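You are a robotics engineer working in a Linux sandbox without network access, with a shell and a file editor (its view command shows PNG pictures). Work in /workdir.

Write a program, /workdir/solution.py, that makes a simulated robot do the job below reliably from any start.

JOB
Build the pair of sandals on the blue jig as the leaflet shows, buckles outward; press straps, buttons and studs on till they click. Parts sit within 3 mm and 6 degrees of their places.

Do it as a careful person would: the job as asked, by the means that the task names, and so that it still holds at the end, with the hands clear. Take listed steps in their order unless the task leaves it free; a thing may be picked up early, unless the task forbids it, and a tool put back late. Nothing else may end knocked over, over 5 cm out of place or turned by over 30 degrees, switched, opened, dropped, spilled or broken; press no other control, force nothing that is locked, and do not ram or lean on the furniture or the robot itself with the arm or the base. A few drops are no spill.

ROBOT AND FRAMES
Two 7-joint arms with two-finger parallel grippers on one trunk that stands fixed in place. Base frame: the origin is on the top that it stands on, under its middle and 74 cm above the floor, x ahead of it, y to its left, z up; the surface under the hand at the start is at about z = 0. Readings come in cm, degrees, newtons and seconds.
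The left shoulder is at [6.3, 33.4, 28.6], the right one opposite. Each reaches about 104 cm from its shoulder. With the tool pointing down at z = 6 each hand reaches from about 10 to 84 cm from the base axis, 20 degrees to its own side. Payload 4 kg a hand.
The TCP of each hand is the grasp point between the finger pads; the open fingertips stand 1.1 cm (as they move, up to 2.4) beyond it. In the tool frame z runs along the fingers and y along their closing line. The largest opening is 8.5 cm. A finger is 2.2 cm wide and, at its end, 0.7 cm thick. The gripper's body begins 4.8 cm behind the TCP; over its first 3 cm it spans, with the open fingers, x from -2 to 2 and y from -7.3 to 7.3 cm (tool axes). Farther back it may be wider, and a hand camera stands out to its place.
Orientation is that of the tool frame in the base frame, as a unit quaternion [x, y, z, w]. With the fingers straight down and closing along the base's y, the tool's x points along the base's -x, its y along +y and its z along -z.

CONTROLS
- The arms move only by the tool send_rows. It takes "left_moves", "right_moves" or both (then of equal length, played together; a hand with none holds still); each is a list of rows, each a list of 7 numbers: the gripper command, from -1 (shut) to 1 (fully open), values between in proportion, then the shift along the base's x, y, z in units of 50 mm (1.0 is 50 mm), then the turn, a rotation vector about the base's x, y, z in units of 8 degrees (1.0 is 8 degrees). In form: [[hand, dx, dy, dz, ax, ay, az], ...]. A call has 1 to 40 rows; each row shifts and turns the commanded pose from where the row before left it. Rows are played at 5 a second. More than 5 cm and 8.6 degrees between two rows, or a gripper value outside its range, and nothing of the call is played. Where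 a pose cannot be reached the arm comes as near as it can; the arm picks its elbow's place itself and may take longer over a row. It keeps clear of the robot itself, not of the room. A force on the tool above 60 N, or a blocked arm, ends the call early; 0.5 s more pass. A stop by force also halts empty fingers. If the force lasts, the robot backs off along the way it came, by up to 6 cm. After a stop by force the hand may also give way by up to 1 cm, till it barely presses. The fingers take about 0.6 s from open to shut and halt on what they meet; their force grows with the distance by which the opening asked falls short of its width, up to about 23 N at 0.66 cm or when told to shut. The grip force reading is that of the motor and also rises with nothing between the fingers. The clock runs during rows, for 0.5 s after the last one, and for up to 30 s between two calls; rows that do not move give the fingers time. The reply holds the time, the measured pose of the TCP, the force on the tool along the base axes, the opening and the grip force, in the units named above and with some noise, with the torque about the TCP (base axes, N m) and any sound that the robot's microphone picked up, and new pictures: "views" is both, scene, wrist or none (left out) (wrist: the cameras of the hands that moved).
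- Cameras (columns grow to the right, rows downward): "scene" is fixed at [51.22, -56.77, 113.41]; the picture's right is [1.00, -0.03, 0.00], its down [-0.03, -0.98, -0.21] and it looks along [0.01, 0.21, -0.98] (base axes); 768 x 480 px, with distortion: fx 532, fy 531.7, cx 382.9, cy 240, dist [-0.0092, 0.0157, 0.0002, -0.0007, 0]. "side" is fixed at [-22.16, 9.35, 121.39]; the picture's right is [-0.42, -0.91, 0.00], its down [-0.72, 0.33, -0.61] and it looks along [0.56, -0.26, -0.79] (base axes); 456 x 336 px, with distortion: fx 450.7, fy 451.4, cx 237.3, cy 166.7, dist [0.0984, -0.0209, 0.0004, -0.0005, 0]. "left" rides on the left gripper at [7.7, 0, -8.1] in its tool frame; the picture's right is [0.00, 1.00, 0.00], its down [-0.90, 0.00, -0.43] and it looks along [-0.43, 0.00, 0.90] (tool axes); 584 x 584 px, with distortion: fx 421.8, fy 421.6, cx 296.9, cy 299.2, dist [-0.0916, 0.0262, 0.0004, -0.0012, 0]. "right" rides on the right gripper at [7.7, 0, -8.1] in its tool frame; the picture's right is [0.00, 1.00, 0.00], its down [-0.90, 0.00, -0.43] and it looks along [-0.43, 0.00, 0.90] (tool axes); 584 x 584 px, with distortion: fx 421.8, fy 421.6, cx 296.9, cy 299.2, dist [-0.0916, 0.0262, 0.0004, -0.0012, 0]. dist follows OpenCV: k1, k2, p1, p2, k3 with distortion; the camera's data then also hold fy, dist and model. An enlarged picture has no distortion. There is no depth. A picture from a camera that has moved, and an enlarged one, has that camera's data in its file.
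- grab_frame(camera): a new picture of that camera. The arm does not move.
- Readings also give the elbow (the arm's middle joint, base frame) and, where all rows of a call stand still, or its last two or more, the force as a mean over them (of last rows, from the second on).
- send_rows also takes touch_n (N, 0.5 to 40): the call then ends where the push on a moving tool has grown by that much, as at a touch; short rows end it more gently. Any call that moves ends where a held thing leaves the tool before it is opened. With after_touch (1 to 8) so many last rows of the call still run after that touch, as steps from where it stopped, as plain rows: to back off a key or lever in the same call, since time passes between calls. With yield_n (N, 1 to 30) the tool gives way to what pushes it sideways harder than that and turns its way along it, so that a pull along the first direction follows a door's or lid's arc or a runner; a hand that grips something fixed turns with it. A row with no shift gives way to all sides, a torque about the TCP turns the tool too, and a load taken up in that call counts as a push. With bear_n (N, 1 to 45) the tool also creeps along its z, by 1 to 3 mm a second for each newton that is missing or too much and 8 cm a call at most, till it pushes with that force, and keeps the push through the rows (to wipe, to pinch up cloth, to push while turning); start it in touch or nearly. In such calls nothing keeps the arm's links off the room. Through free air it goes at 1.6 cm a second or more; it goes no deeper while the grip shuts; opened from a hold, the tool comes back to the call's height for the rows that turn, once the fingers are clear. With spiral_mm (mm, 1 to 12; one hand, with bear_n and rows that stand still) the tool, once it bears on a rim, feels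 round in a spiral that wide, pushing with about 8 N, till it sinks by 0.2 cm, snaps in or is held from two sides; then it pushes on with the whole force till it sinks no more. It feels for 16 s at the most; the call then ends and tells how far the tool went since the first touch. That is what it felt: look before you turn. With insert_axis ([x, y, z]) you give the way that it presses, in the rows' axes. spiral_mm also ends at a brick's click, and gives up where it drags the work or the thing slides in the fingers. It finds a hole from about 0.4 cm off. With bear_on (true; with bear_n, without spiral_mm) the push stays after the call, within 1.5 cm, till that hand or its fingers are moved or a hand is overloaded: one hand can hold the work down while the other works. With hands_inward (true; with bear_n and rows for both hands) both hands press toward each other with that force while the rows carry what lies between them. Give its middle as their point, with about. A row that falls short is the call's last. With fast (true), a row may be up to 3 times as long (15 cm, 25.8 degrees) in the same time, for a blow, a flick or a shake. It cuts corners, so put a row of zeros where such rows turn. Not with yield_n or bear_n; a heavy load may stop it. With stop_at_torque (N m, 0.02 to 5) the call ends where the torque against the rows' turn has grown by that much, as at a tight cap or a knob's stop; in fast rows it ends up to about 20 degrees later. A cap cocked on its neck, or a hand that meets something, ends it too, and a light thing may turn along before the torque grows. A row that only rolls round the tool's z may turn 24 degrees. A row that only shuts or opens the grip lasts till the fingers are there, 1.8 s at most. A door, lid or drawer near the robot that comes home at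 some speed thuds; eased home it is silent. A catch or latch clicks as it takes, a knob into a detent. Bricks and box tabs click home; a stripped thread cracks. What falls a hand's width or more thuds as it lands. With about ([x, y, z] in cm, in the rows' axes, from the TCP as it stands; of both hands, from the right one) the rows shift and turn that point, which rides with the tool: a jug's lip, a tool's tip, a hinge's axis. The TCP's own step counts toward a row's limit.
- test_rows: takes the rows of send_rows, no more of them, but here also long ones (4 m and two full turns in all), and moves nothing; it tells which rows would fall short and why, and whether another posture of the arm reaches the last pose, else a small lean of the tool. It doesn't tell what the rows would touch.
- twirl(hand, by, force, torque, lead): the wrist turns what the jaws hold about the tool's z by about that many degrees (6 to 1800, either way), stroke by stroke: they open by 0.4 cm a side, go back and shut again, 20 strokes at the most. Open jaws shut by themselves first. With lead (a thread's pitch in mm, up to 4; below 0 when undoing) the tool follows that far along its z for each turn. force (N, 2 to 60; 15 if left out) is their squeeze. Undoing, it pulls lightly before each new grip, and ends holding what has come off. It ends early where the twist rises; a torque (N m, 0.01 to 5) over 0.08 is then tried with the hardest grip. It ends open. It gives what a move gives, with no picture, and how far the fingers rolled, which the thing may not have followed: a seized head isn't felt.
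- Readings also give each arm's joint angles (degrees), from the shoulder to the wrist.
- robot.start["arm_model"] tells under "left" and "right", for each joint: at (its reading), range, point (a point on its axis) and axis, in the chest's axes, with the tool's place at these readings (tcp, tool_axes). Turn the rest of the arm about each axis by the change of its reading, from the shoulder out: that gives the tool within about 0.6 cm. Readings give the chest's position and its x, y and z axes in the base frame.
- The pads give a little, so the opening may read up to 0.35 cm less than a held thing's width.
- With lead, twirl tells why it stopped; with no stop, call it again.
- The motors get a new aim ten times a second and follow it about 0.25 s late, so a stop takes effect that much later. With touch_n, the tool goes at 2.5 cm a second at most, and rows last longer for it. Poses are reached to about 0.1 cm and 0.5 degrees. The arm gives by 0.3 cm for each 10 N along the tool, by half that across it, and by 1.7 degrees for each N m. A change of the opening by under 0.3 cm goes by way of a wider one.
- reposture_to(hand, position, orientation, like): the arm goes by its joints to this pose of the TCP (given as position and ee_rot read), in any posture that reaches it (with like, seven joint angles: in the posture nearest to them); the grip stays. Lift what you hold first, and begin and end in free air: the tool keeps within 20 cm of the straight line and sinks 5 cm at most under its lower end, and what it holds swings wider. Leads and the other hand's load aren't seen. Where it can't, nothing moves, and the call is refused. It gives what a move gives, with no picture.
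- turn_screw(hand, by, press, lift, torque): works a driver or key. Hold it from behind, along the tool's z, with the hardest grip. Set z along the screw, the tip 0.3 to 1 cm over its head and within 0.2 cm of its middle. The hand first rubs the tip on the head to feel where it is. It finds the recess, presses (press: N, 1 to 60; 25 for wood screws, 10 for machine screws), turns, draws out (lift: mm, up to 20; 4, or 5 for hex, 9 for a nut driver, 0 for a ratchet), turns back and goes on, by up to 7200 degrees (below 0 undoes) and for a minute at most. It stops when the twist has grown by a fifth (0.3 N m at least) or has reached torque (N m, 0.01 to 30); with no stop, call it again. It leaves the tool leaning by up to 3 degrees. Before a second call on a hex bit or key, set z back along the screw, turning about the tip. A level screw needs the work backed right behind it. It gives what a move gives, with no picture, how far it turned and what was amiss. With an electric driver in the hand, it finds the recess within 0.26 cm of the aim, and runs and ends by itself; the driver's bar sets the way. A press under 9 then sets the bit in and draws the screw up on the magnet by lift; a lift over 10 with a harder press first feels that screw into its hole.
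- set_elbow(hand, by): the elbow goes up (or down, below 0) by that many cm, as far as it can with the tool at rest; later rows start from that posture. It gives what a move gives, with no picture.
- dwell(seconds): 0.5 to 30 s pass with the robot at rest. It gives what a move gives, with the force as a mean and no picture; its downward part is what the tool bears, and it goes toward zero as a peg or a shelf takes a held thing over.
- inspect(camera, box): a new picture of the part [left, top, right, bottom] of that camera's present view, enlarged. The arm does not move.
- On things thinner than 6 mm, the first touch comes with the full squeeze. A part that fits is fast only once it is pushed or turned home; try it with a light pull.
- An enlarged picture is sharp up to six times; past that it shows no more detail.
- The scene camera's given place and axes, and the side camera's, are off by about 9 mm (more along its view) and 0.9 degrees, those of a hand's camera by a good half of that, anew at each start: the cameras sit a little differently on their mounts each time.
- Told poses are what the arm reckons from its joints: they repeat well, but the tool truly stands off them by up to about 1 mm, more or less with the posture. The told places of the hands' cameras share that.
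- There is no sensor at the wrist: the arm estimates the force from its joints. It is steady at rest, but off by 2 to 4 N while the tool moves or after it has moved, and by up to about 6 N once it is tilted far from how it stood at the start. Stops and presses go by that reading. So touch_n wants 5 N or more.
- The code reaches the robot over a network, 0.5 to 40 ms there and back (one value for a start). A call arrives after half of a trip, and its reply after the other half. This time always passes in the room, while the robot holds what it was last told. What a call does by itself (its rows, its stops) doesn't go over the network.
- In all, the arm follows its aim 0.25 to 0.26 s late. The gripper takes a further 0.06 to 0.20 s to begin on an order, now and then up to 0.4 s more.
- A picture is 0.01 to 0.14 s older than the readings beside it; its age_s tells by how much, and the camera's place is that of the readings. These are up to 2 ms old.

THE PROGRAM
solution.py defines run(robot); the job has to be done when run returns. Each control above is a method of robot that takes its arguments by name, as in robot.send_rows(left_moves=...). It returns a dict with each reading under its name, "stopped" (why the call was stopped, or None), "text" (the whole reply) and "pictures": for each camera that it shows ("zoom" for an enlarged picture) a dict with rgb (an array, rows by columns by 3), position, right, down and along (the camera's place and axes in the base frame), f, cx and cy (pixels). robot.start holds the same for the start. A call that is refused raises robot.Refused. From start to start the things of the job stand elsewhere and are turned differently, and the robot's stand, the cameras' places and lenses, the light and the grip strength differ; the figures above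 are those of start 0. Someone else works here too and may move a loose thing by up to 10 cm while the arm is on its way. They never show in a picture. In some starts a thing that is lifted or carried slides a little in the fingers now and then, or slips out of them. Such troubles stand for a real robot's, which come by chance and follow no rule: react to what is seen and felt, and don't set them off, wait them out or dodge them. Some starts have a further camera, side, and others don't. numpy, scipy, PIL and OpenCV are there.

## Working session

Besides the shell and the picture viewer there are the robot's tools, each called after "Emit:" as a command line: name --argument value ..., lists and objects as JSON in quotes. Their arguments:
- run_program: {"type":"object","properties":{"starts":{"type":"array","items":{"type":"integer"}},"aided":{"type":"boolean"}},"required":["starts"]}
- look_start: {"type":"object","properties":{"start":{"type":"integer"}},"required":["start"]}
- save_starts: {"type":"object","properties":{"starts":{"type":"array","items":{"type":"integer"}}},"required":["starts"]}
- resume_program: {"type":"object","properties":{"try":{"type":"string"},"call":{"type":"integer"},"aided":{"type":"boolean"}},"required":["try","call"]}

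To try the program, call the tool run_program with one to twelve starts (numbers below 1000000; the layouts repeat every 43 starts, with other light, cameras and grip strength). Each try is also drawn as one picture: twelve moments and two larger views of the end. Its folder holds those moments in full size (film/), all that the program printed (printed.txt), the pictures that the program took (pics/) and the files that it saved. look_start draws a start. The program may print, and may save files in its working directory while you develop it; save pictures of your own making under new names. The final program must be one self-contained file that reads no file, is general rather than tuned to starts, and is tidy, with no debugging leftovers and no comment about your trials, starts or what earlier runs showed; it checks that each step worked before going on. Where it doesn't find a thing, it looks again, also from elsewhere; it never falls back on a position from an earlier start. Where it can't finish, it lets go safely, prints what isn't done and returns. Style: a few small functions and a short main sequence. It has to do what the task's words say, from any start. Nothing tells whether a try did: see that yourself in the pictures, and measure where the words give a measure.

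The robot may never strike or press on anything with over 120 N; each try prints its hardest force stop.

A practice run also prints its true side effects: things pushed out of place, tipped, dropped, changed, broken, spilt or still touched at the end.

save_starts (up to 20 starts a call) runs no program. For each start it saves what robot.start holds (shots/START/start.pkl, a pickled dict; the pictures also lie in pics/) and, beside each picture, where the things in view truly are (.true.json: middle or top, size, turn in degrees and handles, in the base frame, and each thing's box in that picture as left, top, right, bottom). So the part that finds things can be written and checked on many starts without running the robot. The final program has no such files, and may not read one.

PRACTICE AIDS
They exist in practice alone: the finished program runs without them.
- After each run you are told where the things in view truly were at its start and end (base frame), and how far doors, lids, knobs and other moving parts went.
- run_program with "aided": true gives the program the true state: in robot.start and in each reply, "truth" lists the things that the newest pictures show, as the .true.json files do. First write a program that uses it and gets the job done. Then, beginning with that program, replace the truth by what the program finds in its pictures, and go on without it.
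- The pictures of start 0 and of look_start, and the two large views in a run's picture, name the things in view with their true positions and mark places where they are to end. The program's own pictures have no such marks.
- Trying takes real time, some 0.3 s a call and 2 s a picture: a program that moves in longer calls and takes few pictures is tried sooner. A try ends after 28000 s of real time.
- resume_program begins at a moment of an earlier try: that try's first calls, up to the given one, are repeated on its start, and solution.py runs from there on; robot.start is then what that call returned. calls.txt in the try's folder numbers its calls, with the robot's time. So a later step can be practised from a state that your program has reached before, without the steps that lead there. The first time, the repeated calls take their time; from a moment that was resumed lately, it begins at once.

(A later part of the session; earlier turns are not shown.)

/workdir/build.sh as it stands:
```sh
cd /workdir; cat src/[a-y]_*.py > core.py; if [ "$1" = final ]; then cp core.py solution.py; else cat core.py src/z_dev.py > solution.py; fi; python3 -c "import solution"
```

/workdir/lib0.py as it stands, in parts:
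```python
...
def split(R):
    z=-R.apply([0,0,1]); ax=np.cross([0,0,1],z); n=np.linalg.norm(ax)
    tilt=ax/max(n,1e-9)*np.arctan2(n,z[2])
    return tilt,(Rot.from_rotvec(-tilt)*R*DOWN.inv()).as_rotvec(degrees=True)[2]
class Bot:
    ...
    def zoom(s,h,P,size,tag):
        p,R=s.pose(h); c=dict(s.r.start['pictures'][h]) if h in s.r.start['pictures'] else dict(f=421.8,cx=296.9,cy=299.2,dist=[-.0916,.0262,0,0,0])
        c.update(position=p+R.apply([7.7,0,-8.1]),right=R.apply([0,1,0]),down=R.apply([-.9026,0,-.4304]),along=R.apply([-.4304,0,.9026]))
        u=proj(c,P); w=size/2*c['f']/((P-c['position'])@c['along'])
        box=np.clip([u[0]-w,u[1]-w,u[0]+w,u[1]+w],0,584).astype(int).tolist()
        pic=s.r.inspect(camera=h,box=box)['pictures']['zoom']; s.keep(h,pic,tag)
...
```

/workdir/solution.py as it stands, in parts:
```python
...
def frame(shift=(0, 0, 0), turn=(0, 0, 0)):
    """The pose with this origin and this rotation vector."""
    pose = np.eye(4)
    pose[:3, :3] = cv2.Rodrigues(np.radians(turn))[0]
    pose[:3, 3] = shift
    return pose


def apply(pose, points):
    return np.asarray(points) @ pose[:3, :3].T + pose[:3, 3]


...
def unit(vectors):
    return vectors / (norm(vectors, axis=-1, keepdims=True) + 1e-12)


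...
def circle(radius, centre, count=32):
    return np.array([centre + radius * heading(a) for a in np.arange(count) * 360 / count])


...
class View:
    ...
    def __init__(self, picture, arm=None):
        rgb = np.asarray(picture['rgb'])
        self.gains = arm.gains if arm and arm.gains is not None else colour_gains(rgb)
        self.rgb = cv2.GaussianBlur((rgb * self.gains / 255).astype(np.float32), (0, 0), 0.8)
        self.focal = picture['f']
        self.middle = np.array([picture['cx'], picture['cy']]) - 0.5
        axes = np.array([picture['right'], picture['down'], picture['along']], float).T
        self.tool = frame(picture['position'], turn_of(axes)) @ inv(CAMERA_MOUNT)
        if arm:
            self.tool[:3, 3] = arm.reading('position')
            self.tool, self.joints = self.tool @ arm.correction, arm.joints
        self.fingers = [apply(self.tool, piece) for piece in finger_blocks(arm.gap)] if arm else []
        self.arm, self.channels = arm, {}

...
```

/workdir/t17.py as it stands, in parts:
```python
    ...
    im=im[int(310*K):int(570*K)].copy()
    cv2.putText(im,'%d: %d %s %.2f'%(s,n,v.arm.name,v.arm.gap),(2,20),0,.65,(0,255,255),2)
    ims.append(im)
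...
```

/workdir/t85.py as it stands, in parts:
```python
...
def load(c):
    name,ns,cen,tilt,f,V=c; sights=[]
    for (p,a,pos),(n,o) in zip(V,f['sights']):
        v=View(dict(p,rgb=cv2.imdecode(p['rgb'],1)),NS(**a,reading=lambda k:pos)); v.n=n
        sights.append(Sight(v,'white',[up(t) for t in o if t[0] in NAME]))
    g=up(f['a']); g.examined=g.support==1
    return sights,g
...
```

```bash
cd /workdir && sed -n '/^CAL left/,$p' runs/040_start77/log.txt | grep -v '^   #' | cut -c1-260 | head -30; python3 - <<'E'
import cv2,numpy as np,glob
ims=[]
for s in (30,31,32,33,35,36,37,38,39,40,41):
    im=cv2.imread('runs/036_start%d/film.png'%s); f=sorted(glob.glob('runs/036_start%d/film/*.png'%s))[-1]; a=cv2.imread(f)
    hsv=cv2.cvtColor(a,cv2.COLOR_BGR2HSV); m=((abs(hsv[...,0].astype(int)-167)<8)&(hsv[...,1]>120)&(hsv[...,2]>110)).astype(np.float32)
    m=cv2.GaussianBlur(m,(0,0),20); y,x=np.unravel_index(m.argmax(),m.shape)
    c=cv2.getRectSubPix(a,(150,130),(float(x),float(y))); c=cv2.resize(c,(450,390),interpolation=cv2.INTER_CUBIC); cv2.putText(c,str(s),(5,25),0,.9,(0,255,255),2); ims.append(c)
ims.append(ims[0]*0); print(a.shape)
cv2.imwrite('v/ends.png',np.vstack([np.hstack(ims[k:k+4]) for k in (0,4,8)]))
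E
```

```text
CAL left 0.82 [28.29 -7.49  0.  ] [  0.    0.  -89.9] [-0.02  0.25 -1.27] [ 0.  -0.1 -0.4] [ 0.  0. -0.  0. -0.  0.  0.]
NOOK [ 6.78 52.3  26.31] []
NOOK [20.58 32.69 17.98] []
NOOK [12.74 -3.37 17.93] [('right toe strap', array([  8., -15.,   3.]), np.float64(0.94))]
NOOK [ 23.38 -43.97  18.03] [('right toe strap', array([  8., -15.,   3.]), np.float64(0.94)), ('right heel strap', array([  3., -43.,   3.]), np.float64(0.76))]
  see #58 #60 right heel strap (0.76) -> right heel strap [  1.9  -43.71  -0.  ] [  0.    0.  104.9] 0.98 cpu 0.5
PLAN right heel strap [  1.9  -43.71  -0.  ] [  0.    0.  104.9] 0.98 right tilt 58 cost 1055 357 RELAY [47.23  7.59  0.  ] [   0.    0. -135.] cpu 3.9
  fit #65 close_in right heel strap [ 0.04  0.06 -0.03] [ 0.  -0.   0.1] 0.96
  load #68 [ 0.21 -0.13  0.02] [-0.   0.  -1.9] 0.48
  load #78 [-0.05  0.14 -0.04] [-0.3 -6.4 -0.1] 0.90
  see #89 #85 right heel strap (1.00) -> right heel strap [47.25  7.63  0.  ] [  -0.    -0.  -135.2] 0.94 cpu 0.5
(400, 640, 3)
```

View /workdir/v/ends.png

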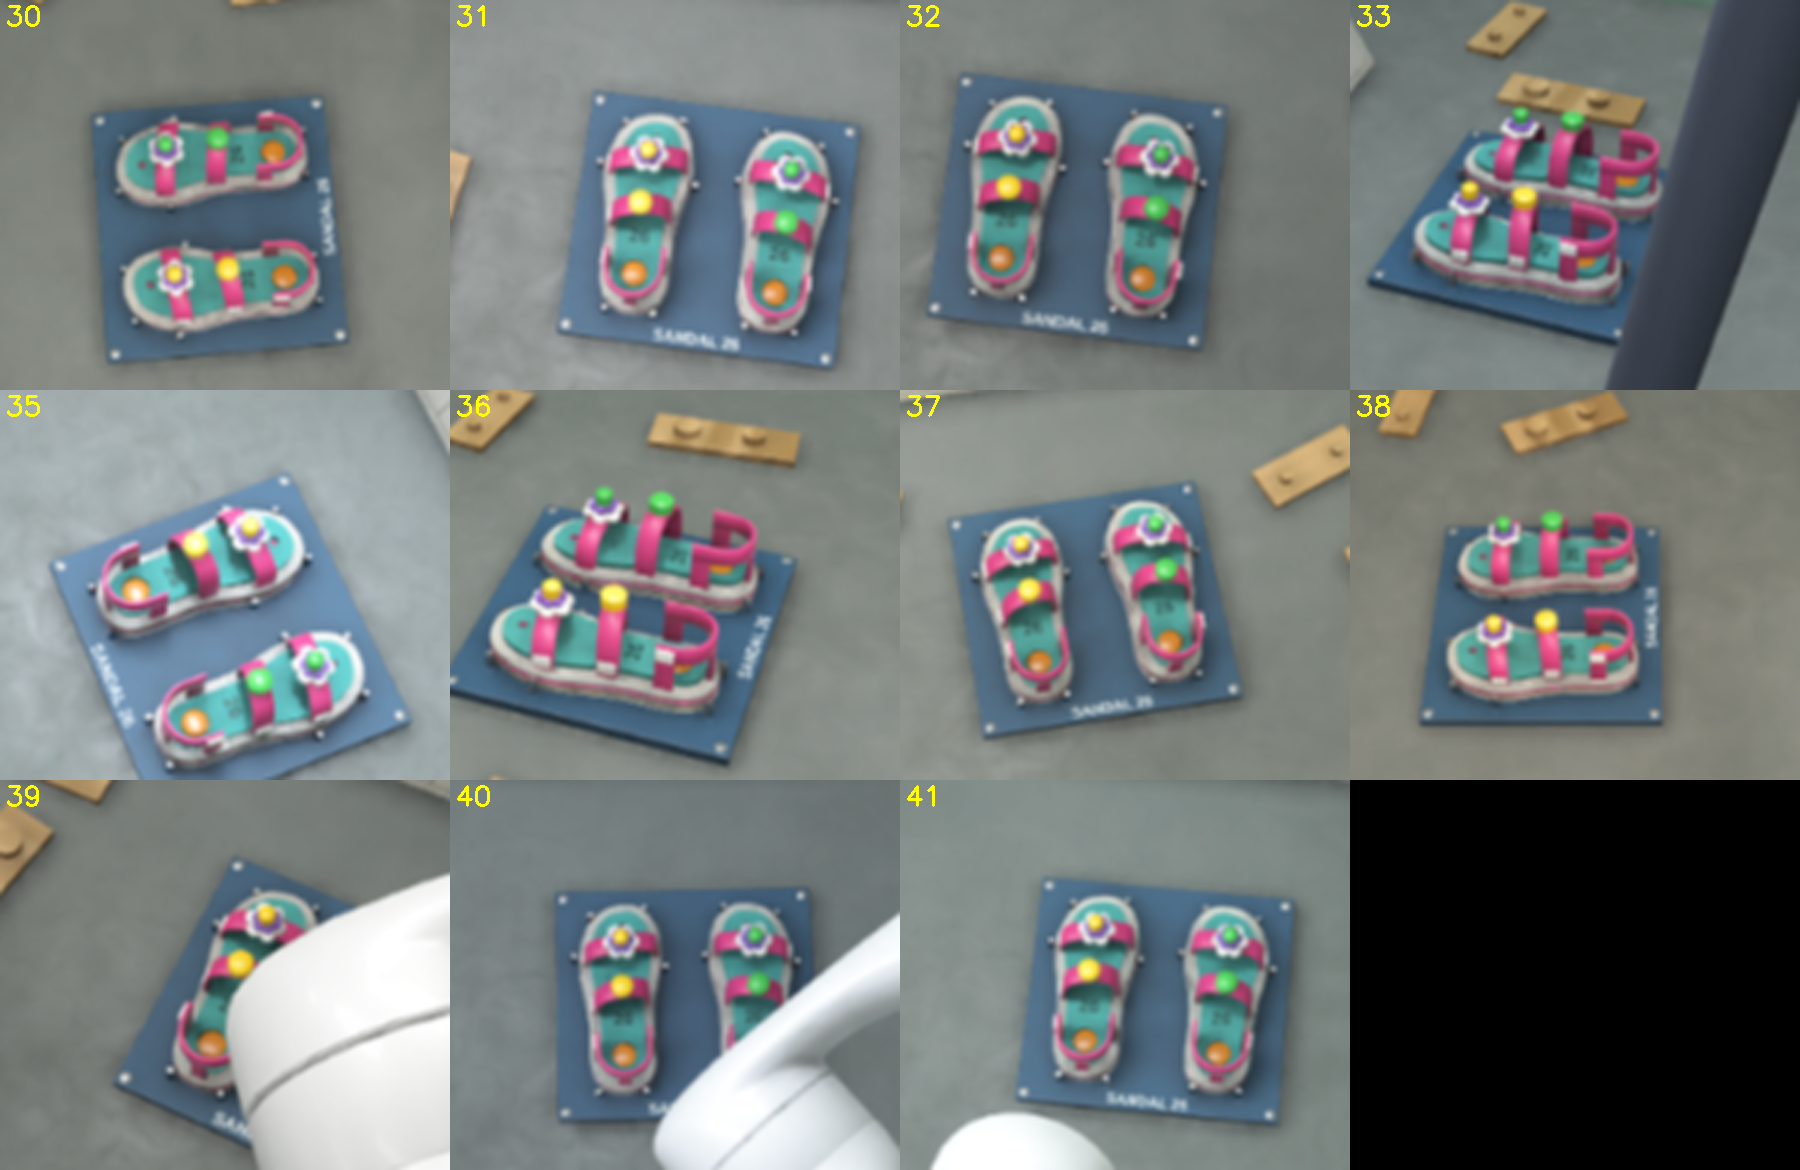

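```bash
cd /workdir && sh build.sh final && rm -rf src_041 && cp -r src src_041 && cp solution.py solution_041.py && diff solution_036.py solution.py | grep '^>' | cut -c1-140; ls runs | sed 's/.*start//' | sort -n | uniq | tr '\n' ' '
```

```text
>     skews: tuple = (0,)     # by how much the shutting fingers may turn the part
>     grips += [Grip(path[k] + 0.45 * Z, 10 - 10 * k, 0.5, 0.3, risk=400, mounts=False, leans=(0, 30),
>                    skews=(0, 10, -10, 20, -20, 35, -35)) for k in (1, 4, 16, 19)]
>         self.columns = np.vstack([arm.skeleton(REST)[1][:12, :3] for arm in self.arms])
>     def in_view(self, point, eye, width):
>         """Whether the line of sight is free; for a wide view, its first stretch will do."""
>         ray = np.linspace(point, eye, 20)[2 if width < 40 else 14:]
>         return room_around(np.insert(ray, 3, 1.5, axis=1), self.fixtures) > 0 and cdist(ray, self.columns).min() > 6.5
> 
>         usable = ((arm, joints) for _, arm, joints, eye in sorted(options, key=itemgetter(0))
>                   if self.in_view(point, eye, width) and self.clearance(arm, joints) > 2.5)
>         for arm, joints in islice(usable, 100):
>             with suppress(Setback):
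>                 self.travel(arm, joints)
>                 return arm.picture(point, width)
>         yield bench.look(point, 60, 50, lambda aim: 10 * norm(origin(aim) - eye))
> 
> 
> def nook_views(bench):
>     """Views of what the arms' own columns hide from above the jig."""
>     for arm, side in product(bench.arms, (1, -1)):
>         with suppress(Setback):
>             yield bench.look((arm.shoulder[1] + 11 * side) * Y + 2 * X, 30, 28, slant)
>     views = list(survey_views(bench))
>     for views in None, survey_views(bench, 0.3), survey_views(bench, 0.75), nook_views(bench):
>         if views:
>             for view in views:
> def reach_for(bench, arm, part, grip, hold, lift, ignore, aside=0, askew=0):
>     A hand that stays aside or askew opens wider, and draws the part into the hold as it shuts.
>     pivot, spare = apply(part.pose, grip.point), 2 * abs(aside) + abs(askew) / 15
>     low = frame(pivot, askew * Z) @ frame(-pivot) @ part.pose @ hold @ frame(aside * Y)
>     joints, opening, load = arm.posture(low), min(grip.width + PLAY + spare, WIDE_OPEN), Thing(part.shape, inv(hold))
>                 cost += 150 * max(1.2 - min(rooms), 0) ** 2 + 150 * spare
>     held_high = hold[2, 3] > 6 and slant(hold) < 59
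>     limit = 59 if hold[2, 0] > 0 or held_high else 44       # the camera needs room when it is underneath
>     least = 89 if shape.period == 30 else 72                # from less, a round part rocks over onto its crown
>             for aside, askew in [(0, 0)] if grip.mounts or grip.width > 3 else product((0, 1, -1), grip.skews):
>                 if reach := reach_for(bench, arm, part, grip, hold, 1.8, ignore, aside, askew):
0 1 2 3 4 5 6 7 8 9 10 11 12 13 14 15 16 17 18 19 20 21 22 23 24 25 26 27 28 29 30 31 32 33 34 35 36 37 38 39 40 41 43 44 46 47 48 49 50 51 52 53 54 55 56 57 58 59 60 62 63 64 65 66 67 68 69 70 72 77 86 87 88 89 90 91 92 93 94 95 96 97 99 101 103 104 105 106 107 108 109 110 111 112 113 114 115 120 131 138 143 149 152 153 
```

Emit:
run_program --starts '[42,163,84,78,74,76,155,157,150,129,145,141]'

```text
start 42: the program ran to its end; ended at 1188 s after 673 calls; force stops 0; side effects: none; picture: runs/041_start42/film.png
truly, at the start (base frame, cm): left sandal sole middle [41.8, -11.0, 1.2], turned -44.0 degrees; left footbed middle [29.4, -8.2, 2.0], turned -41.0 degrees; heel cushion middle [55.2, -7.1, 0.6], turned -83.0 degrees; large flower middle [40.1, 3.2, 2.0], turned -45.0 degrees; small flower middle [35.8, 7.4, 2.0], turned -45.0 degrees; right sandal sole middle [66.2, -41.3, 1.2], turned -50.0 degrees; right footbed middle [66.9, -55.1, 2.0], turned -42.0 degrees; heel cushion middle [71.0, -23.6, 0.6], turned -127.0 degrees; large flower middle [81.8, -39.7, 2.0], turned -70.0 degrees; small flower middle [83.9, -45.3, 2.0], turned -70.0 degrees; left toe strap middle [26.3, 2.4, 3.1], turned 26.0 degrees; left middle strap middle [21.4, -3.4, 3.4], turned -22.0 degrees; left heel strap middle [27.8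, -36.4, 2.6], turned 164.0 degrees; flower button middle [33.6, 16.7, 0.6], turned 170.0 degrees; strap stud middle [65.5, -14.8, 0.6], turned 58.0 degrees; right toe strap middle [95.7, -45.1, 3.1], turned 24.0 degrees
truly, at the end (base frame, cm): left sandal sole middle [49.5, -23.2, 2.2], turned -44.0 degrees; left footbed middle [49.4, -23.2, 3.0], turned -44.0 degrees; heel cushion middle [45.3, -27.3, 2.7], turned -96.0 degrees; large flower middle [52.4, -20.3, 6.4], turned 16.0 degrees; small flower middle [61.1, -29.0, 6.9], turned -45.0 degrees; right sandal sole middle [58.2, -32.0, 2.2], turned -45.0 degrees; right footbed middle [58.2, -31.9, 3.0], turned -45.0 degrees; heel cushion middle [54.0, -36.0, 2.7], turned -114.0 degrees; large flower middle [61.2, -29.0, 6.4], turned -106.0 degrees; small flower middle [52.4, -20.2, 6.9], turned 16.0 degrees; left toe strap middle [52.2, -20.1, 4.7], turned -44.0 degrees; left middle strap middle [48.9, -23.5, 5.0], turned -44.0 degrees; left heel strap middle [45.0, -27.6, 4.2], turned -44.0 degrees; flower button middle [52.3, -20.2, 7.8], turned 135.0 degrees; strap stud middle [48.9, -23.6, 8.3], turned 9.0 degrees; right toe strap middle [61.2, -29.1, 4.7], turned -45.0 degrees
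Setback: the right heel strap is no longer where it was.
Both sandals are built.

start 163: the program ran to its end; ended at 1152 s after 655 calls; force stops 0; side effects: none; picture: runs/041_start163/film.png
truly, at the start (base frame, cm): left sandal sole middle [26.0, 8.9, 1.2], turned 86.0 degrees; left footbed middle [24.7, 20.3, 2.0], turned -78.0 degrees; heel cushion middle [53.0, 26.9, 0.6], turned -19.0 degrees; large flower middle [44.7, 17.7, 2.0], turned -80.0 degrees; small flower middle [43.6, 23.6, 2.0], turned -80.0 degrees; right sandal sole middle [26.0, -26.8, 1.2], turned -92.0 degrees; right footbed middle [25.8, -39.0, 2.0], turned -60.0 degrees; heel cushion middle [47.4, -29.7, 0.6], turned -84.0 degrees; large flower middle [45.0, -35.7, 2.0], turned -87.0 degrees; small flower middle [45.3, -41.7, 2.0], turned -87.0 degrees; left toe strap middle [59.2, 31.3, 3.1], turned -94.0 degrees; left middle strap middle [36.5, 30.2, 3.4], turned -97.0 degrees; left heel strap middle [4.7, 17.7, 2.6], turned -126.0 degrees; flower button middle [42.9, -11.2, 0.6], turned 6.0 degrees; strap stud middle [29.4, 28.0, 0.6], turned 32.0 degrees; right toe strap middle [8.3, -15.3, 3.1], turned -137.0 degrees
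truly, at the end (base frame, cm): left sandal sole middle [28.7, -1.3, 2.2], turned -90.0 degrees; left footbed middle [28.8, -1.2, 3.0], turned -90.0 degrees; heel cushion middle [22.9, -1.3, 2.7], turned -113.0 degrees; large flower middle [32.8, -1.3, 6.4], turned -30.0 degrees; small flower middle [32.8, -1.3, 6.9], turned -90.0 degrees; right sandal sole middle [28.5, -13.7, 2.2], turned -90.0 degrees; right footbed middle [28.5, -13.7, 3.0], turned -90.0 degrees; heel cushion middle [22.7, -13.7, 2.7], turned -51.0 degrees; large flower middle [32.7, -13.7, 6.4], turned -90.0 degrees; small flower middle [32.7, -13.6, 6.9], turned -90.0 degrees; left toe strap middle [32.8, -1.2, 4.7], turned -90.0 degrees; left middle strap middle [28.0, -1.1, 5.0], turned -90.0 degrees; left heel strap middle [22.4, -1.2, 4.2], turned -90.0 degrees; flower button middle [32.8, -1.3, 7.8], turned 4.0 degrees; strap stud middle [28.0, -1.3, 8.3], turned -27.0 degrees; right toe strap middle [32.7, -13.8, 4.7], turned -90.0 degrees
Setback: the small flower slipped out of the fingers.
Both sandals are built.

start 84: the program ran to its end; ended at 1240 s after 710 calls; force stops 0; side effects: none; picture: runs/041_start84/film.png
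truly, at the start (base frame, cm): left sandal sole middle [40.8, -14.0, 1.2], turned -41.0 degrees; left footbed middle [25.0, -15.5, 2.0], turned -43.0 degrees; heel cushion middle [61.7, -4.7, 0.6], turned -15.0 degrees; large flower middle [39.2, 5.9, 2.0], turned -49.0 degrees; small flower middle [35.3, 10.4, 2.0], turned -49.0 degrees; right sandal sole middle [60.4, -44.7, 1.2], turned 125.0 degrees; right footbed middle [73.1, -48.0, 2.0], turned -43.0 degrees; heel cushion middle [68.3, -17.2, 0.6], turned 144.0 degrees; large flower middle [80.4, -31.0, 2.0], turned -29.0 degrees; small flower middle [85.7, -33.9, 2.0], turned -29.0 degrees; left toe strap middle [33.0, 0.1, 3.1], turned 14.0 degrees; left middle strap middle [22.8, -1.3, 3.4], turned 100.0 degrees; left heel strap middle [28.6, -38.2, 2.6], turned 166.0 degrees; flower button middle [71.6, -22.8, 0.6], turned -73.0 degrees; strap stud middle [40.4, -0.7, 0.6], turned -143.0 degrees; right toe strap middle [90.3, -41.9, 3.1], turned -125.0 degrees
truly, at the end (base frame, cm): left sandal sole middle [49.5, -23.1, 2.2], turned -45.0 degrees; left footbed middle [49.5, -23.1, 3.0], turned -45.0 degrees; heel cushion middle [45.4, -27.2, 2.7], turned -6.0 degrees; large flower middle [52.4, -20.1, 6.4], turned -104.0 degrees; small flower middle [61.2, -29.0, 6.9], turned -105.0 degrees; right sandal sole middle [58.2, -31.9, 2.2], turned -45.0 degrees; right footbed middle [58.3, -31.9, 3.0], turned -45.0 degrees; heel cushion middle [54.1, -36.0, 2.7], turned 102.0 degrees; large flower middle [61.2, -28.9, 6.4], turned 15.0 degrees; small flower middle [52.4, -20.1, 6.9], turned -44.0 degrees; left toe strap middle [52.3, -20.1, 4.7], turned -45.0 degrees; left middle strap middle [48.9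, -23.4, 5.0], turned -45.0 degrees; left heel strap middle [45.0, -27.5, 4.2], turned -45.0 degrees; flower button middle [52.4, -20.2, 7.8], turned -114.0 degrees; strap stud middle [49.0, -23.5, 8.3], turned 154.0 degrees; right toe strap middle [61.3, -29.1, 4.7], turned -45.0 degrees
Setback: the right sole slipped out of the fingers.
Setback: the right sole slipped out of the fingers.
Setback: the left footbed slipped out of the fingers.
Setback: the yellow stud is no longer where it was.
Both sandals are built.

start 78: the program ran to its end; ended at 2319 s after 1198 calls; force stops 0; side effects: none; picture: runs/041_start78/film.png
truly, at the start (base frame, cm): left sandal sole middle [36.6, -3.4, 1.2], turned 118.0 degrees; left footbed middle [19.6, -0.3, 2.0], turned -56.0 degrees; heel cushion middle [21.2, -19.0, 0.6], turned 146.0 degrees; large flower middle [34.6, 10.6, 2.0], turned -45.0 degrees; small flower middle [30.4, 14.9, 2.0], turned -45.0 degrees; right sandal sole middle [36.1, -41.1, 1.2], turned 0.0 degrees; right footbed middle [66.5, -39.1, 2.0], turned -39.0 degrees; heel cushion middle [68.2, -15.5, 0.6], turned 165.0 degrees; large flower middle [81.0, -33.5, 2.0], turned -54.0 degrees; small flower middle [84.6, -38.3, 2.0], turned -54.0 degrees; left toe strap middle [35.4, 19.6, 3.1], turned 134.0 degrees; left middle strap middle [55.3, -6.7, 3.4], turned -63.0 degrees; left heel strap middle [13.7, -16.4, 2.6], turned -150.0 degrees; flower button middle [51.5, 3.3, 0.6], turned 88.0 degrees; strap stud middle [30.0, 5.5, 0.6], turned 19.0 degrees; right toe strap middle [66.1, -49.5, 3.1], turned 42.0 degrees
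truly, at the end (base frame, cm): left sandal sole middle [42.5, -16.1, 2.2], turned -44.0 degrees; left footbed middle [42.4, -16.0, 3.0], turned -44.0 degrees; heel cushion middle [38.4, -20.3, 2.7], turned 162.0 degrees; large flower middle [45.3, -13.1, 6.4], turned -104.0 degrees; small flower middle [45.4, -13.1, 6.9], turned -104.0 degrees; right sandal sole middle [51.1, -24.9, 2.2], turned -46.0 degrees; right footbed middle [51.2, -24.9, 3.0], turned -46.0 degrees; heel cushion middle [46.9, -29.0, 2.7], turned 39.0 degrees; large flower middle [54.0, -22.1, 6.4], turned -45.0 degrees; small flower middle [54.1, -22.0, 6.9], turned -105.0 degrees; left toe strap middle [45.3, -13.0, 4.7], turned -44.0 degrees; left middle strap middle [41.9, -16.4, 5.0], turned -44.0 degrees; left heel strap middle [38.0, -20.5, 4.2], turned -44.0 degrees; flower button middle [45.4, -13.1, 7.8], turned 50.0 degrees; strap stud middle [42.0, -16.5, 8.3], turned -23.0 degrees; right toe strap middle [54.1, -22.1, 4.7], turned -45.0 degrees
Setback: neither hand can get at the heel cushion.
Setback: the heel cushion slipped out of the fingers.
Setback: the heel cushion slipped out of the fingers.
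Setback: the heel cushion slipped out of the fingers.
Setback: the heel cushion slipped out of the fingers.
Setback: the left heel strap slipped out of the fingers.
Setback: the left middle strap slipped out of the fingers.
Setback: the left middle strap slipped out of the fingers.
Setback: the left middle strap slipped out of the fingers.
Setback: the left middle strap slipped out of the fingers.
Both sandals are built.

start 74: the program ran to its end; ended at 966 s after 554 calls; force stops 0; side effects: none; picture: runs/041_start74/film.png
truly, at the start (base frame, cm): left sandal sole middle [30.1, -30.6, 1.2], turned -158.0 degrees; left footbed middle [26.3, -4.3, 2.0], turned -54.0 degrees; heel cushion middle [39.8, 0.5, 0.6], turned -7.0 degrees; large flower middle [45.7, 15.7, 2.0], turned -29.0 degrees; small flower middle [40.4, 18.6, 2.0], turned -29.0 degrees; right sandal sole middle [62.2, -32.6, 1.2], turned -53.0 degrees; right footbed middle [68.5, -46.0, 2.0], turned -35.0 degrees; heel cushion middle [46.1, 0.9, 0.6], turned 165.0 degrees; large flower middle [73.7, -22.6, 2.0], turned -59.0 degrees; small flower middle [76.9, -27.7, 2.0], turned -59.0 degrees; left toe strap middle [15.0, -12.7, 3.1], turned -108.0 degrees; left middle strap middle [35.4, 12.9, 3.4], turned 109.0 degrees; left heel strap middle [21.5, 6.2, 2.6], turned 150.0 degrees; flower button middle [32.5, -11.2, 0.6], turned 125.0 degrees; strap stud middle [16.5, 10.0, 0.6], turned 102.0 degrees; right toe strap middle [43.3, -55.1, 3.1], turned -175.0 degrees
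truly, at the end (base frame, cm): left sandal sole middle [42.4, -16.0, 2.2], turned -45.0 degrees; left footbed middle [42.4, -16.1, 3.0], turned -45.0 degrees; heel cushion middle [47.0, -29.0, 2.7], turned -56.0 degrees; large flower middle [45.3, -13.1, 6.4], turned -105.0 degrees; small flower middle [45.3, -13.1, 6.9], turned -104.0 degrees; right sandal sole middle [51.2, -24.9, 2.2], turned -46.0 degrees; right footbed middle [51.3, -24.9, 3.0], turned -46.0 degrees; heel cushion middle [38.3, -20.2, 2.7], turned 154.0 degrees; large flower middle [54.1, -21.9, 6.4], turned -106.0 degrees; small flower middle [54.2, -22.0, 6.9], turned -107.0 degrees; left toe strap middle [45.2, -13.0, 4.7], turned -45.0 degrees; left middle strap middle [41.8, -16.4, 5.0], turned -45.0 degrees; left heel strap middle [37.9, -20.5, 4.2], turned -44.0 degrees; flower button middle [45.3, -13.1, 7.8], turned 82.0 degrees; strap stud middle [41.9, -16.5, 8.3], turned 52.0 degrees; right toe strap middle [54.2, -22.1, 4.7], turned -46.0 degrees
Both sandals are built.

start 76: the program ran to its end; ended at 1092 s after 610 calls; force stops 0; side effects: none; picture: runs/041_start76/film.png
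truly, at the start (base frame, cm): left sandal sole middle [41.1, -13.3, 1.2], turned -48.0 degrees; left footbed middle [31.9, -5.5, 2.0], turned -51.0 degrees; heel cushion middle [24.0, -22.2, 0.6], turned -45.0 degrees; large flower middle [43.9, 3.4, 2.0], turned -30.0 degrees; small flower middle [38.7, 6.4, 2.0], turned -30.0 degrees; right sandal sole middle [46.1, -49.2, 1.2], turned -87.0 degrees; right footbed middle [71.8, -39.7, 2.0], turned -45.0 degrees; heel cushion middle [58.9, -12.8, 0.6], turned 34.0 degrees; large flower middle [85.4, -37.7, 2.0], turned -51.0 degrees; small flower middle [89.1, -42.4, 2.0], turned -51.0 degrees; left toe strap middle [33.0, -35.1, 3.1], turned -161.0 degrees; left middle strap middle [23.1, 4.0, 3.4], turned 46.0 degrees; left heel strap middle [54.8, 11.7, 2.6], turned 59.0 degrees; flower button middle [72.0, -25.5, 0.6], turned -123.0 degrees; strap stud middle [27.6, 12.8, 0.6], turned -116.0 degrees; right toe strap middle [95.1, -31.7, 3.1], turned 38.0 degrees
truly, at the end (base frame, cm): left sandal sole middle [49.5, -23.1, 2.2], turned -45.0 degrees; left footbed middle [49.4, -23.1, 3.0], turned -45.0 degrees; heel cushion middle [54.2, -36.0, 2.7], turned -28.0 degrees; large flower middle [52.4, -20.1, 6.4], turned -45.0 degrees; small flower middle [61.1, -28.9, 6.9], turned -45.0 degrees; right sandal sole middle [58.3, -31.9, 2.2], turned -45.0 degrees; right footbed middle [58.3, -31.9, 3.0], turned -45.0 degrees; heel cushion middle [45.3, -27.1, 2.7], turned -12.0 degrees; large flower middle [61.2, -28.9, 6.4], turned -45.0 degrees; small flower middle [52.4, -20.2, 6.9], turned -45.0 degrees; left toe strap middle [52.3, -20.1, 4.7], turned -45.0 degrees; left middle strap middle [48.9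, -23.4, 5.0], turned -46.0 degrees; left heel strap middle [44.9, -27.4, 4.2], turned -45.0 degrees; flower button middle [52.4, -20.2, 7.8], turned -108.0 degrees; strap stud middle [49.0, -23.5, 8.3], turned -173.0 degrees; right toe strap middle [61.3, -29.1, 4.7], turned -44.0 degrees
Both sandals are built.

start 155: the program ran to its end; ended at 1298 s after 709 calls; force stops 0; side effects: none; picture: runs/041_start155/film.png
truly, at the start (base frame, cm): left sandal sole middle [46.0, 15.1, 1.2], turned 94.0 degrees; left footbed middle [32.6, 25.3, 2.0], turned -90.0 degrees; heel cushion middle [32.3, 44.7, 0.6], turned -163.0 degrees; large flower middle [50.2, 25.1, 2.0], turned -110.0 degrees; small flower middle [52.2, 30.8, 2.0], turned -110.0 degrees; right sandal sole middle [32.8, -18.9, 1.2], turned 90.0 degrees; right footbed middle [22.8, -33.9, 2.0], turned -117.0 degrees; heel cushion middle [55.1, -41.4, 0.6], turned 4.0 degrees; large flower middle [42.9, -34.5, 2.0], turned -95.0 degrees; small flower middle [42.4, -40.5, 2.0], turned -95.0 degrees; left toe strap middle [17.3, 37.1, 3.1], turned -112.0 degrees; left middle strap middle [26.7, 40.5, 3.4], turned -53.0 degrees; left heel strap middle [9.4, 9.5, 2.6], turned 29.0 degrees; flower button middle [14.1, -2.7, 0.6], turned 180.0 degrees; strap stud middle [44.0, 31.1, 0.6], turned 17.0 degrees; right toe strap middle [64.6, -32.5, 3.1], turned -66.0 degrees
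truly, at the end (base frame, cm): left sandal sole middle [33.7, 3.7, 2.2], turned -89.0 degrees; left footbed middle [33.8, 3.8, 3.0], turned -90.0 degrees; heel cushion middle [27.9, 3.7, 2.7], turned 113.0 degrees; large flower middle [37.9, 3.7, 6.4], turned -149.0 degrees; small flower middle [37.8, 3.7, 6.9], turned -149.0 degrees; right sandal sole middle [33.5, -8.7, 2.2], turned -89.0 degrees; right footbed middle [33.5, -8.7, 3.0], turned -89.0 degrees; heel cushion middle [27.7, -8.8, 2.7], turned -15.0 degrees; large flower middle [37.7, -8.6, 6.4], turned -89.0 degrees; small flower middle [37.7, -8.7, 6.9], turned -29.0 degrees; left toe strap middle [37.8, 3.9, 4.7], turned -89.0 degrees; left middle strap middle [33.0, 3.9, 5.0], turned -89.0 degrees; left heel strap middle [27.4, 3.8, 4.2], turned -89.0 degrees; flower button middle [37.8, 3.7, 7.8], turned -175.0 degrees; strap stud middle [33.0, 3.8, 8.3], turned -42.0 degrees; right toe strap middle [37.6, -8.8, 4.7], turned -89.0 degrees
Setback: the heel cushion is no longer where it was.
Both sandals are built.

start 157: the program ran to its end; ended at 1227 s after 668 calls; force stops 0; side effects: none; picture: runs/041_start157/film.png
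truly, at the start (base frame, cm): left sandal sole middle [10.9, 12.1, 1.2], turned -1.0 degrees; left footbed middle [25.8, 18.7, 2.0], turned -91.0 degrees; heel cushion middle [51.0, 27.0, 0.6], turned 37.0 degrees; large flower middle [42.0, 23.0, 2.0], turned -90.0 degrees; small flower middle [42.0, 29.0, 2.0], turned -90.0 degrees; right sandal sole middle [4.7, -17.2, 1.2], turned -38.0 degrees; right footbed middle [28.7, -39.4, 2.0], turned -87.0 degrees; heel cushion middle [39.4, -23.0, 0.6], turned -58.0 degrees; large flower middle [48.9, -34.5, 2.0], turned -70.0 degrees; small flower middle [50.9, -40.1, 2.0], turned -70.0 degrees; left toe strap middle [34.2, 35.1, 3.1], turned 92.0 degrees; left middle strap middle [46.8, 7.2, 3.4], turned 171.0 degrees; left heel strap middle [22.7, 29.4, 2.6], turned 146.0 degrees; flower button middle [44.6, 15.4, 0.6], turned -78.0 degrees; strap stud middle [36.8, 8.7, 0.6], turned -115.0 degrees; right toe strap middle [2.7, -44.4, 3.1], turned 88.0 degrees
truly, at the end (base frame, cm): left sandal sole middle [28.5, -1.3, 2.2], turned -90.0 degrees; left footbed middle [28.4, -1.3, 3.0], turned -90.0 degrees; heel cushion middle [22.6, -1.3, 2.7], turned -56.0 degrees; large flower middle [32.6, -1.3, 6.4], turned -151.0 degrees; small flower middle [32.6, -1.4, 6.9], turned -150.0 degrees; right sandal sole middle [28.6, -13.7, 2.2], turned -90.0 degrees; right footbed middle [28.6, -13.7, 3.0], turned -90.0 degrees; heel cushion middle [22.7, -13.7, 2.7], turned -87.0 degrees; large flower middle [32.7, -13.7, 6.4], turned -30.0 degrees; small flower middle [32.7, -13.7, 6.9], turned -30.0 degrees; left toe strap middle [32.6, -1.2, 4.7], turned -90.0 degrees; left middle strap middle [27.8, -1.1, 5.0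], turned -90.0 degrees; left heel strap middle [22.1, -1.2, 4.2], turned -90.0 degrees; flower button middle [32.6, -1.3, 7.8], turned -170.0 degrees; strap stud middle [27.8, -1.3, 8.3], turned -113.0 degrees; right toe strap middle [32.7, -13.8, 4.7], turned -90.0 degrees
Both sandals are built.

start 150: the program ran to its end; ended at 2266 s after 1124 calls; force stops 0; side effects: none; picture: runs/041_start150/film.png
truly, at the start (base frame, cm): left sandal sole middle [15.6, -17.6, 1.2], turned -63.0 degrees; left footbed middle [32.0, -3.0, 2.0], turned -81.0 degrees; heel cushion middle [39.6, 11.8, 0.6], turned -4.0 degrees; large flower middle [48.7, -4.8, 2.0], turned -97.0 degrees; small flower middle [49.5, 1.2, 2.0], turned -97.0 degrees; right sandal sole middle [32.1, -52.2, 1.2], turned -85.0 degrees; right footbed middle [27.9, -65.8, 2.0], turned -76.0 degrees; heel cushion middle [34.2, -73.6, 0.6], turned -94.0 degrees; large flower middle [51.8, -63.3, 2.0], turned -91.0 degrees; small flower middle [51.7, -69.3, 2.0], turned -91.0 degrees; left toe strap middle [12.1, -2.8, 3.1], turned 5.0 degrees; left middle strap middle [33.9, 9.5, 3.4], turned 51.0 degrees; left heel strap middle [12.8, 10.0, 2.6], turned 151.0 degrees; flower button middle [57.3, -3.5, 0.6], turned -34.0 degrees; strap stud middle [44.5, -12.1, 0.6], turned -149.0 degrees; right toe strap middle [47.7, -50.3, 3.1], turned 178.0 degrees
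truly, at the end (base frame, cm): left sandal sole middle [33.6, -26.4, 2.2], turned -90.0 degrees; left footbed middle [33.6, -26.3, 3.0], turned -90.0 degrees; heel cushion middle [27.7, -26.4, 2.7], turned -67.0 degrees; large flower middle [37.7, -26.4, 6.4], turned -149.0 degrees; small flower middle [37.7, -26.4, 6.9], turned -150.0 degrees; right sandal sole middle [33.4, -38.8, 2.2], turned -91.0 degrees; right footbed middle [33.5, -38.8, 3.0], turned -90.0 degrees; heel cushion middle [27.6, -38.7, 2.7], turned 180.0 degrees; large flower middle [37.6, -38.9, 6.4], turned -30.0 degrees; small flower middle [37.6, -38.9, 6.9], turned -150.0 degrees; left toe strap middle [37.7, -26.2, 4.7], turned -90.0 degrees; left middle strap middle [32.9, -26.2, 5.0], turned -90.0 degrees; left heel strap middle [27.2, -26.3, 4.2], turned -90.0 degrees; flower button middle [37.7, -26.3, 7.8], turned -124.0 degrees; strap stud middle [32.9, -26.3, 8.3], turned -152.0 degrees; right toe strap middle [37.6, -39.0, 4.7], turned -91.0 degrees
Setback: the left sole is no longer where it was.
Setback: the left sole slipped out of the fingers.
Setback: the left middle strap slipped out of the fingers.
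Setback: the left toe strap slipped out of the fingers.
Both sandals are built.

start 129: the program ran to its end; ended at 1121 s after 630 calls; force stops 0; side effects: none; picture: runs/041_start129/film.png
truly, at the start (base frame, cm): left sandal sole middle [41.5, -47.1, 1.2], turned 93.0 degrees; left footbed middle [23.8, -14.3, 2.0], turned -54.0 degrees; heel cushion middle [34.6, -26.9, 0.6], turned -97.0 degrees; large flower middle [36.6, 3.8, 2.0], turned -80.0 degrees; small flower middle [35.5, 9.7, 2.0], turned -80.0 degrees; right sandal sole middle [65.5, -42.3, 1.2], turned -49.0 degrees; right footbed middle [74.5, -47.0, 2.0], turned -42.0 degrees; heel cushion middle [68.6, -64.7, 0.6], turned -92.0 degrees; large flower middle [89.8, -37.2, 2.0], turned -7.0 degrees; small flower middle [95.7, -37.9, 2.0], turned -7.0 degrees; left toe strap middle [55.4, -5.5, 3.1], turned -25.0 degrees; left middle strap middle [38.5, -12.6, 3.4], turned -146.0 degrees; left heel strap middle [29.7, -31.1, 2.6], turned 54.0 degrees; flower button middle [49.2, 11.6, 0.6], turned -67.0 degrees; strap stud middle [73.8, -20.3, 0.6], turned 17.0 degrees; right toe strap middle [55.7, -58.7, 3.1], turned -50.0 degrees
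truly, at the end (base frame, cm): left sandal sole middle [49.5, -23.2, 2.2], turned -45.0 degrees; left footbed middle [49.5, -23.1, 3.0], turned -45.0 degrees; heel cushion middle [45.4, -27.3, 2.7], turned -85.0 degrees; large flower middle [52.4, -20.2, 6.4], turned -165.0 degrees; small flower middle [52.4, -20.2, 6.9], turned -104.0 degrees; right sandal sole middle [58.1, -32.0, 2.2], turned -44.0 degrees; right footbed middle [58.0, -32.0, 3.0], turned -44.0 degrees; heel cushion middle [54.0, -36.2, 2.7], turned -44.0 degrees; large flower middle [61.0, -29.0, 6.4], turned -45.0 degrees; small flower middle [61.0, -29.0, 6.9], turned 15.0 degrees; left toe strap middle [52.3, -20.1, 4.7], turned -45.0 degrees; left middle strap middle [48.9, -23.5, 5.0], turned -45.0 degrees; left heel strap middle [45.0, -27.6, 4.2], turned -44.0 degrees; flower button middle [52.4, -20.2, 7.8], turned -110.0 degrees; strap stud middle [49.0, -23.6, 8.3], turned -30.0 degrees; right toe strap middle [61.1, -29.1, 4.7], turned -44.0 degrees
Both sandals are built.

start 145: the program ran to its end; ended at 1140 s after 642 calls; force stops 0; side effects: none; picture: runs/041_start145/film.png
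truly, at the start (base frame, cm): left sandal sole middle [13.7, -10.1, 1.2], turned -173.0 degrees; left footbed middle [36.2, 20.0, 2.0], turned -90.0 degrees; heel cushion middle [48.4, 42.5, 0.6], turned -83.0 degrees; large flower middle [49.0, 25.9, 2.0], turned -88.0 degrees; small flower middle [48.8, 31.9, 2.0], turned -88.0 degrees; right sandal sole middle [31.1, -21.7, 1.2], turned -92.0 degrees; right footbed middle [31.0, -32.7, 2.0], turned -79.0 degrees; heel cushion middle [49.7, -3.6, 0.6], turned -29.0 degrees; large flower middle [53.7, -28.9, 2.0], turned -98.0 degrees; small flower middle [52.8, -34.8, 2.0], turned -98.0 degrees; left toe strap middle [60.8, 36.1, 3.1], turned -88.0 degrees; left middle strap middle [6.9, 13.4, 3.4], turned 105.0 degrees; left heel strap middle [30.2, 34.4, 2.6], turned 147.0 degrees; flower button middle [48.8, 8.3, 0.6], turned -127.0 degrees; strap stud middle [36.0, 26.4, 0.6], turned 172.0 degrees; right toe strap middle [15.5, -34.9, 3.1], turned 98.0 degrees
truly, at the end (base frame, cm): left sandal sole middle [33.5, 3.7, 2.2], turned -90.0 degrees; left footbed middle [33.6, 3.7, 3.0], turned -90.0 degrees; heel cushion middle [27.7, 3.7, 2.7], turned -118.0 degrees; large flower middle [37.7, 3.6, 6.4], turned -150.0 degrees; small flower middle [37.7, 3.6, 6.9], turned -150.0 degrees; right sandal sole middle [33.6, -8.6, 2.2], turned -90.0 degrees; right footbed middle [33.6, -8.6, 3.0], turned -90.0 degrees; heel cushion middle [27.7, -8.6, 2.7], turned -41.0 degrees; large flower middle [37.7, -8.6, 6.4], turned -90.0 degrees; small flower middle [37.7, -8.6, 6.9], turned -90.0 degrees; left toe strap middle [37.7, 3.8, 4.7], turned -90.0 degrees; left middle strap middle [32.9, 3.9, 5.0], turned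 -90.0 degrees; left heel strap middle [27.2, 3.8, 4.2], turned -90.0 degrees; flower button middle [37.7, 3.7, 7.8], turned -41.0 degrees; strap stud middle [32.9, 3.7, 8.3], turned 111.0 degrees; right toe strap middle [37.7, -8.8, 4.7], turned -90.0 degrees
Setback: the heel cushion is no longer where it was.
Setback: the fingers missed the right toe strap.
Both sandals are built.

start 141: the program ran to its end; ended at 1193 s after 703 calls; force stops 0; side effects: none; picture: runs/041_start141/film.png
truly, at the start (base frame, cm): left sandal sole middle [23.4, -34.1, 1.2], turned 161.0 degrees; left footbed middle [30.0, -1.8, 2.0], turned -49.0 degrees; heel cushion middle [50.6, -2.4, 0.6], turned 12.0 degrees; large flower middle [26.6, 12.3, 2.0], turned -10.0 degrees; small flower middle [20.7, 13.3, 2.0], turned -10.0 degrees; right sandal sole middle [57.3, -36.7, 1.2], turned -44.0 degrees; right footbed middle [66.0, -41.4, 2.0], turned -48.0 degrees; heel cushion middle [89.0, -22.8, 0.6], turned 55.0 degrees; large flower middle [76.3, -32.6, 2.0], turned -48.0 degrees; small flower middle [80.3, -37.1, 2.0], turned -48.0 degrees; left toe strap middle [36.8, 21.0, 3.1], turned 90.0 degrees; left middle strap middle [47.8, 2.9, 3.4], turned -168.0 degrees; left heel strap middle [14.8, 2.8, 2.6], turned -34.0 degrees; flower button middle [39.0, 14.2, 0.6], turned -80.0 degrees; strap stud middle [38.0, -8.1, 0.6], turned 9.0 degrees; right toe strap middle [56.6, -52.1, 3.1], turned -18.0 degrees
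truly, at the end (base frame, cm): left sandal sole middle [42.4, -16.0, 2.2], turned -45.0 degrees; left footbed middle [42.4, -16.0, 3.0], turned -45.0 degrees; heel cushion middle [38.3, -20.1, 2.7], turned -8.0 degrees; large flower middle [45.4, -13.0, 6.4], turned -45.0 degrees; small flower middle [45.3, -13.0, 6.9], turned -45.0 degrees; right sandal sole middle [51.1, -24.8, 2.2], turned -46.0 degrees; right footbed middle [51.2, -24.7, 3.0], turned -46.0 degrees; heel cushion middle [46.9, -28.8, 2.7], turned -5.0 degrees; large flower middle [54.1, -21.9, 6.4], turned 13.0 degrees; small flower middle [54.1, -21.9, 6.9], turned 13.0 degrees; left toe strap middle [45.3, -13.0, 4.7], turned -45.0 degrees; left middle strap middle [41.8, -16.3, 5.0], turned -45.0 degrees; left heel strap middle [37.9, -20.4, 4.2], turned -45.0 degrees; flower button middle [45.3, -13.1, 7.8], turned -130.0 degrees; strap stud middle [41.9, -16.4, 8.3], turned -39.0 degrees; right toe strap middle [54.2, -22.0, 4.7], turned -46.0 degrees
Setback: the heel cushion slipped out of the fingers.
Both sandals are built.
```

```bash
cd /workdir && python3 - <<'E'
import cv2,numpy as np,glob,json
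from solution import *
S=(42,163,84,78,74,76,155,157,150,129,145,141)
ims=[]
for s in S:
    f=sorted(glob.glob('runs/041_start%d/film/*.png'%s))[-1]; a=cv2.imread(f)
    hsv=cv2.cvtColor(a,cv2.COLOR_BGR2HSV); m=((abs(hsv[...,0].astype(int)-167)<8)&(hsv[...,1]>120)&(hsv[...,2]>110)).astype(np.float32)
    m=cv2.GaussianBlur(m,(0,0),20); y,x=np.unravel_index(m.argmax(),m.shape)
    c=cv2.getRectSubPix(a,(150,130),(float(x),float(y))); c=cv2.resize(c,(420,364),interpolation=cv2.INTER_CUBIC); cv2.putText(c,str(s),(5,25),0,.9,(0,255,255),2); ims.append(c)
cv2.imwrite('v/ends.png',np.vstack([np.hstack(ims[k:k+4]) for k in (0,4,8)]))
# wrist pictures: best late view of the right middle strap's legs
R={42:(58.2,-32,-45),163:(28.5,-13.7,-90),84:(58.2,-31.9,-45),78:(51.1,-24.9,-46),74:(51.2,-24.9,-46),76:(58.3,-31.9,-45),155:(33.5,-8.7,-89),157:(28.6,-13.7,-90),150:(33.4,-38.8,-91),129:(58.1,-32,-44),145:(33.6,-8.6,-90),141:(51.1,-24.8,-46),39:(33.6,-28.7,-90),40:(33.6,-38.7,-90)}
ims=[]
for s,(x,y,t) in R.items():
    P=frame((x,y,1.0),t*Z); fs=sorted(glob.glob('runs/%s_start%d/pics/*zoom.json'%('036' if s<42 else '041',s)),key=lambda f:int(f.split('/')[-1].split('_')[0]))[-64:]
    best=None
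    for f in fs:
        p=json.load(open(f)); 
        for side in (1,-1):
            q=apply(P,[0.04+2.7*side,-0.685-0.4*side,2.55]); d=q-np.array(p['position']); z=d@p['along']
            if z<5: continue
            u,v=p['cx']+p['f']*(d@p['right'])/z,p['cy']+p['f']*(d@p['down'])/z
            face=-unit(d)@P[:3,0]*side
            if 25<u<560 and 25<v<470:
                sc=face+0.15*(side>0)
                if best is None or sc>best[0]: best=(sc,f,u,v,p['f']/z,side,face)
    if best is None: ims.append(np.zeros((330,330,3),np.uint8)); continue
    _,f,u,v,k,side,face=best; a=cv2.imread(f.replace('.json','.png')); cv2.circle(a,(int(u),int(v)),int(1.3*k),(0,255,255),1)
    c=cv2.resize(cv2.getRectSubPix(a,(int(11*k),)*2,(u,v)),(330,330)); cv2.putText(c,'%d %s %.2f'%(s,'outer' if side>0 else 'inner',face),(5,22),0,.7,(0,255,255),2); ims.append(c)
ims.append(ims[0]*0)
cv2.imwrite('v/m.png',np.vstack([np.hstack(ims[k:k+5]) for k in (0,5,10)]))
E
```

```text
(no output)
```

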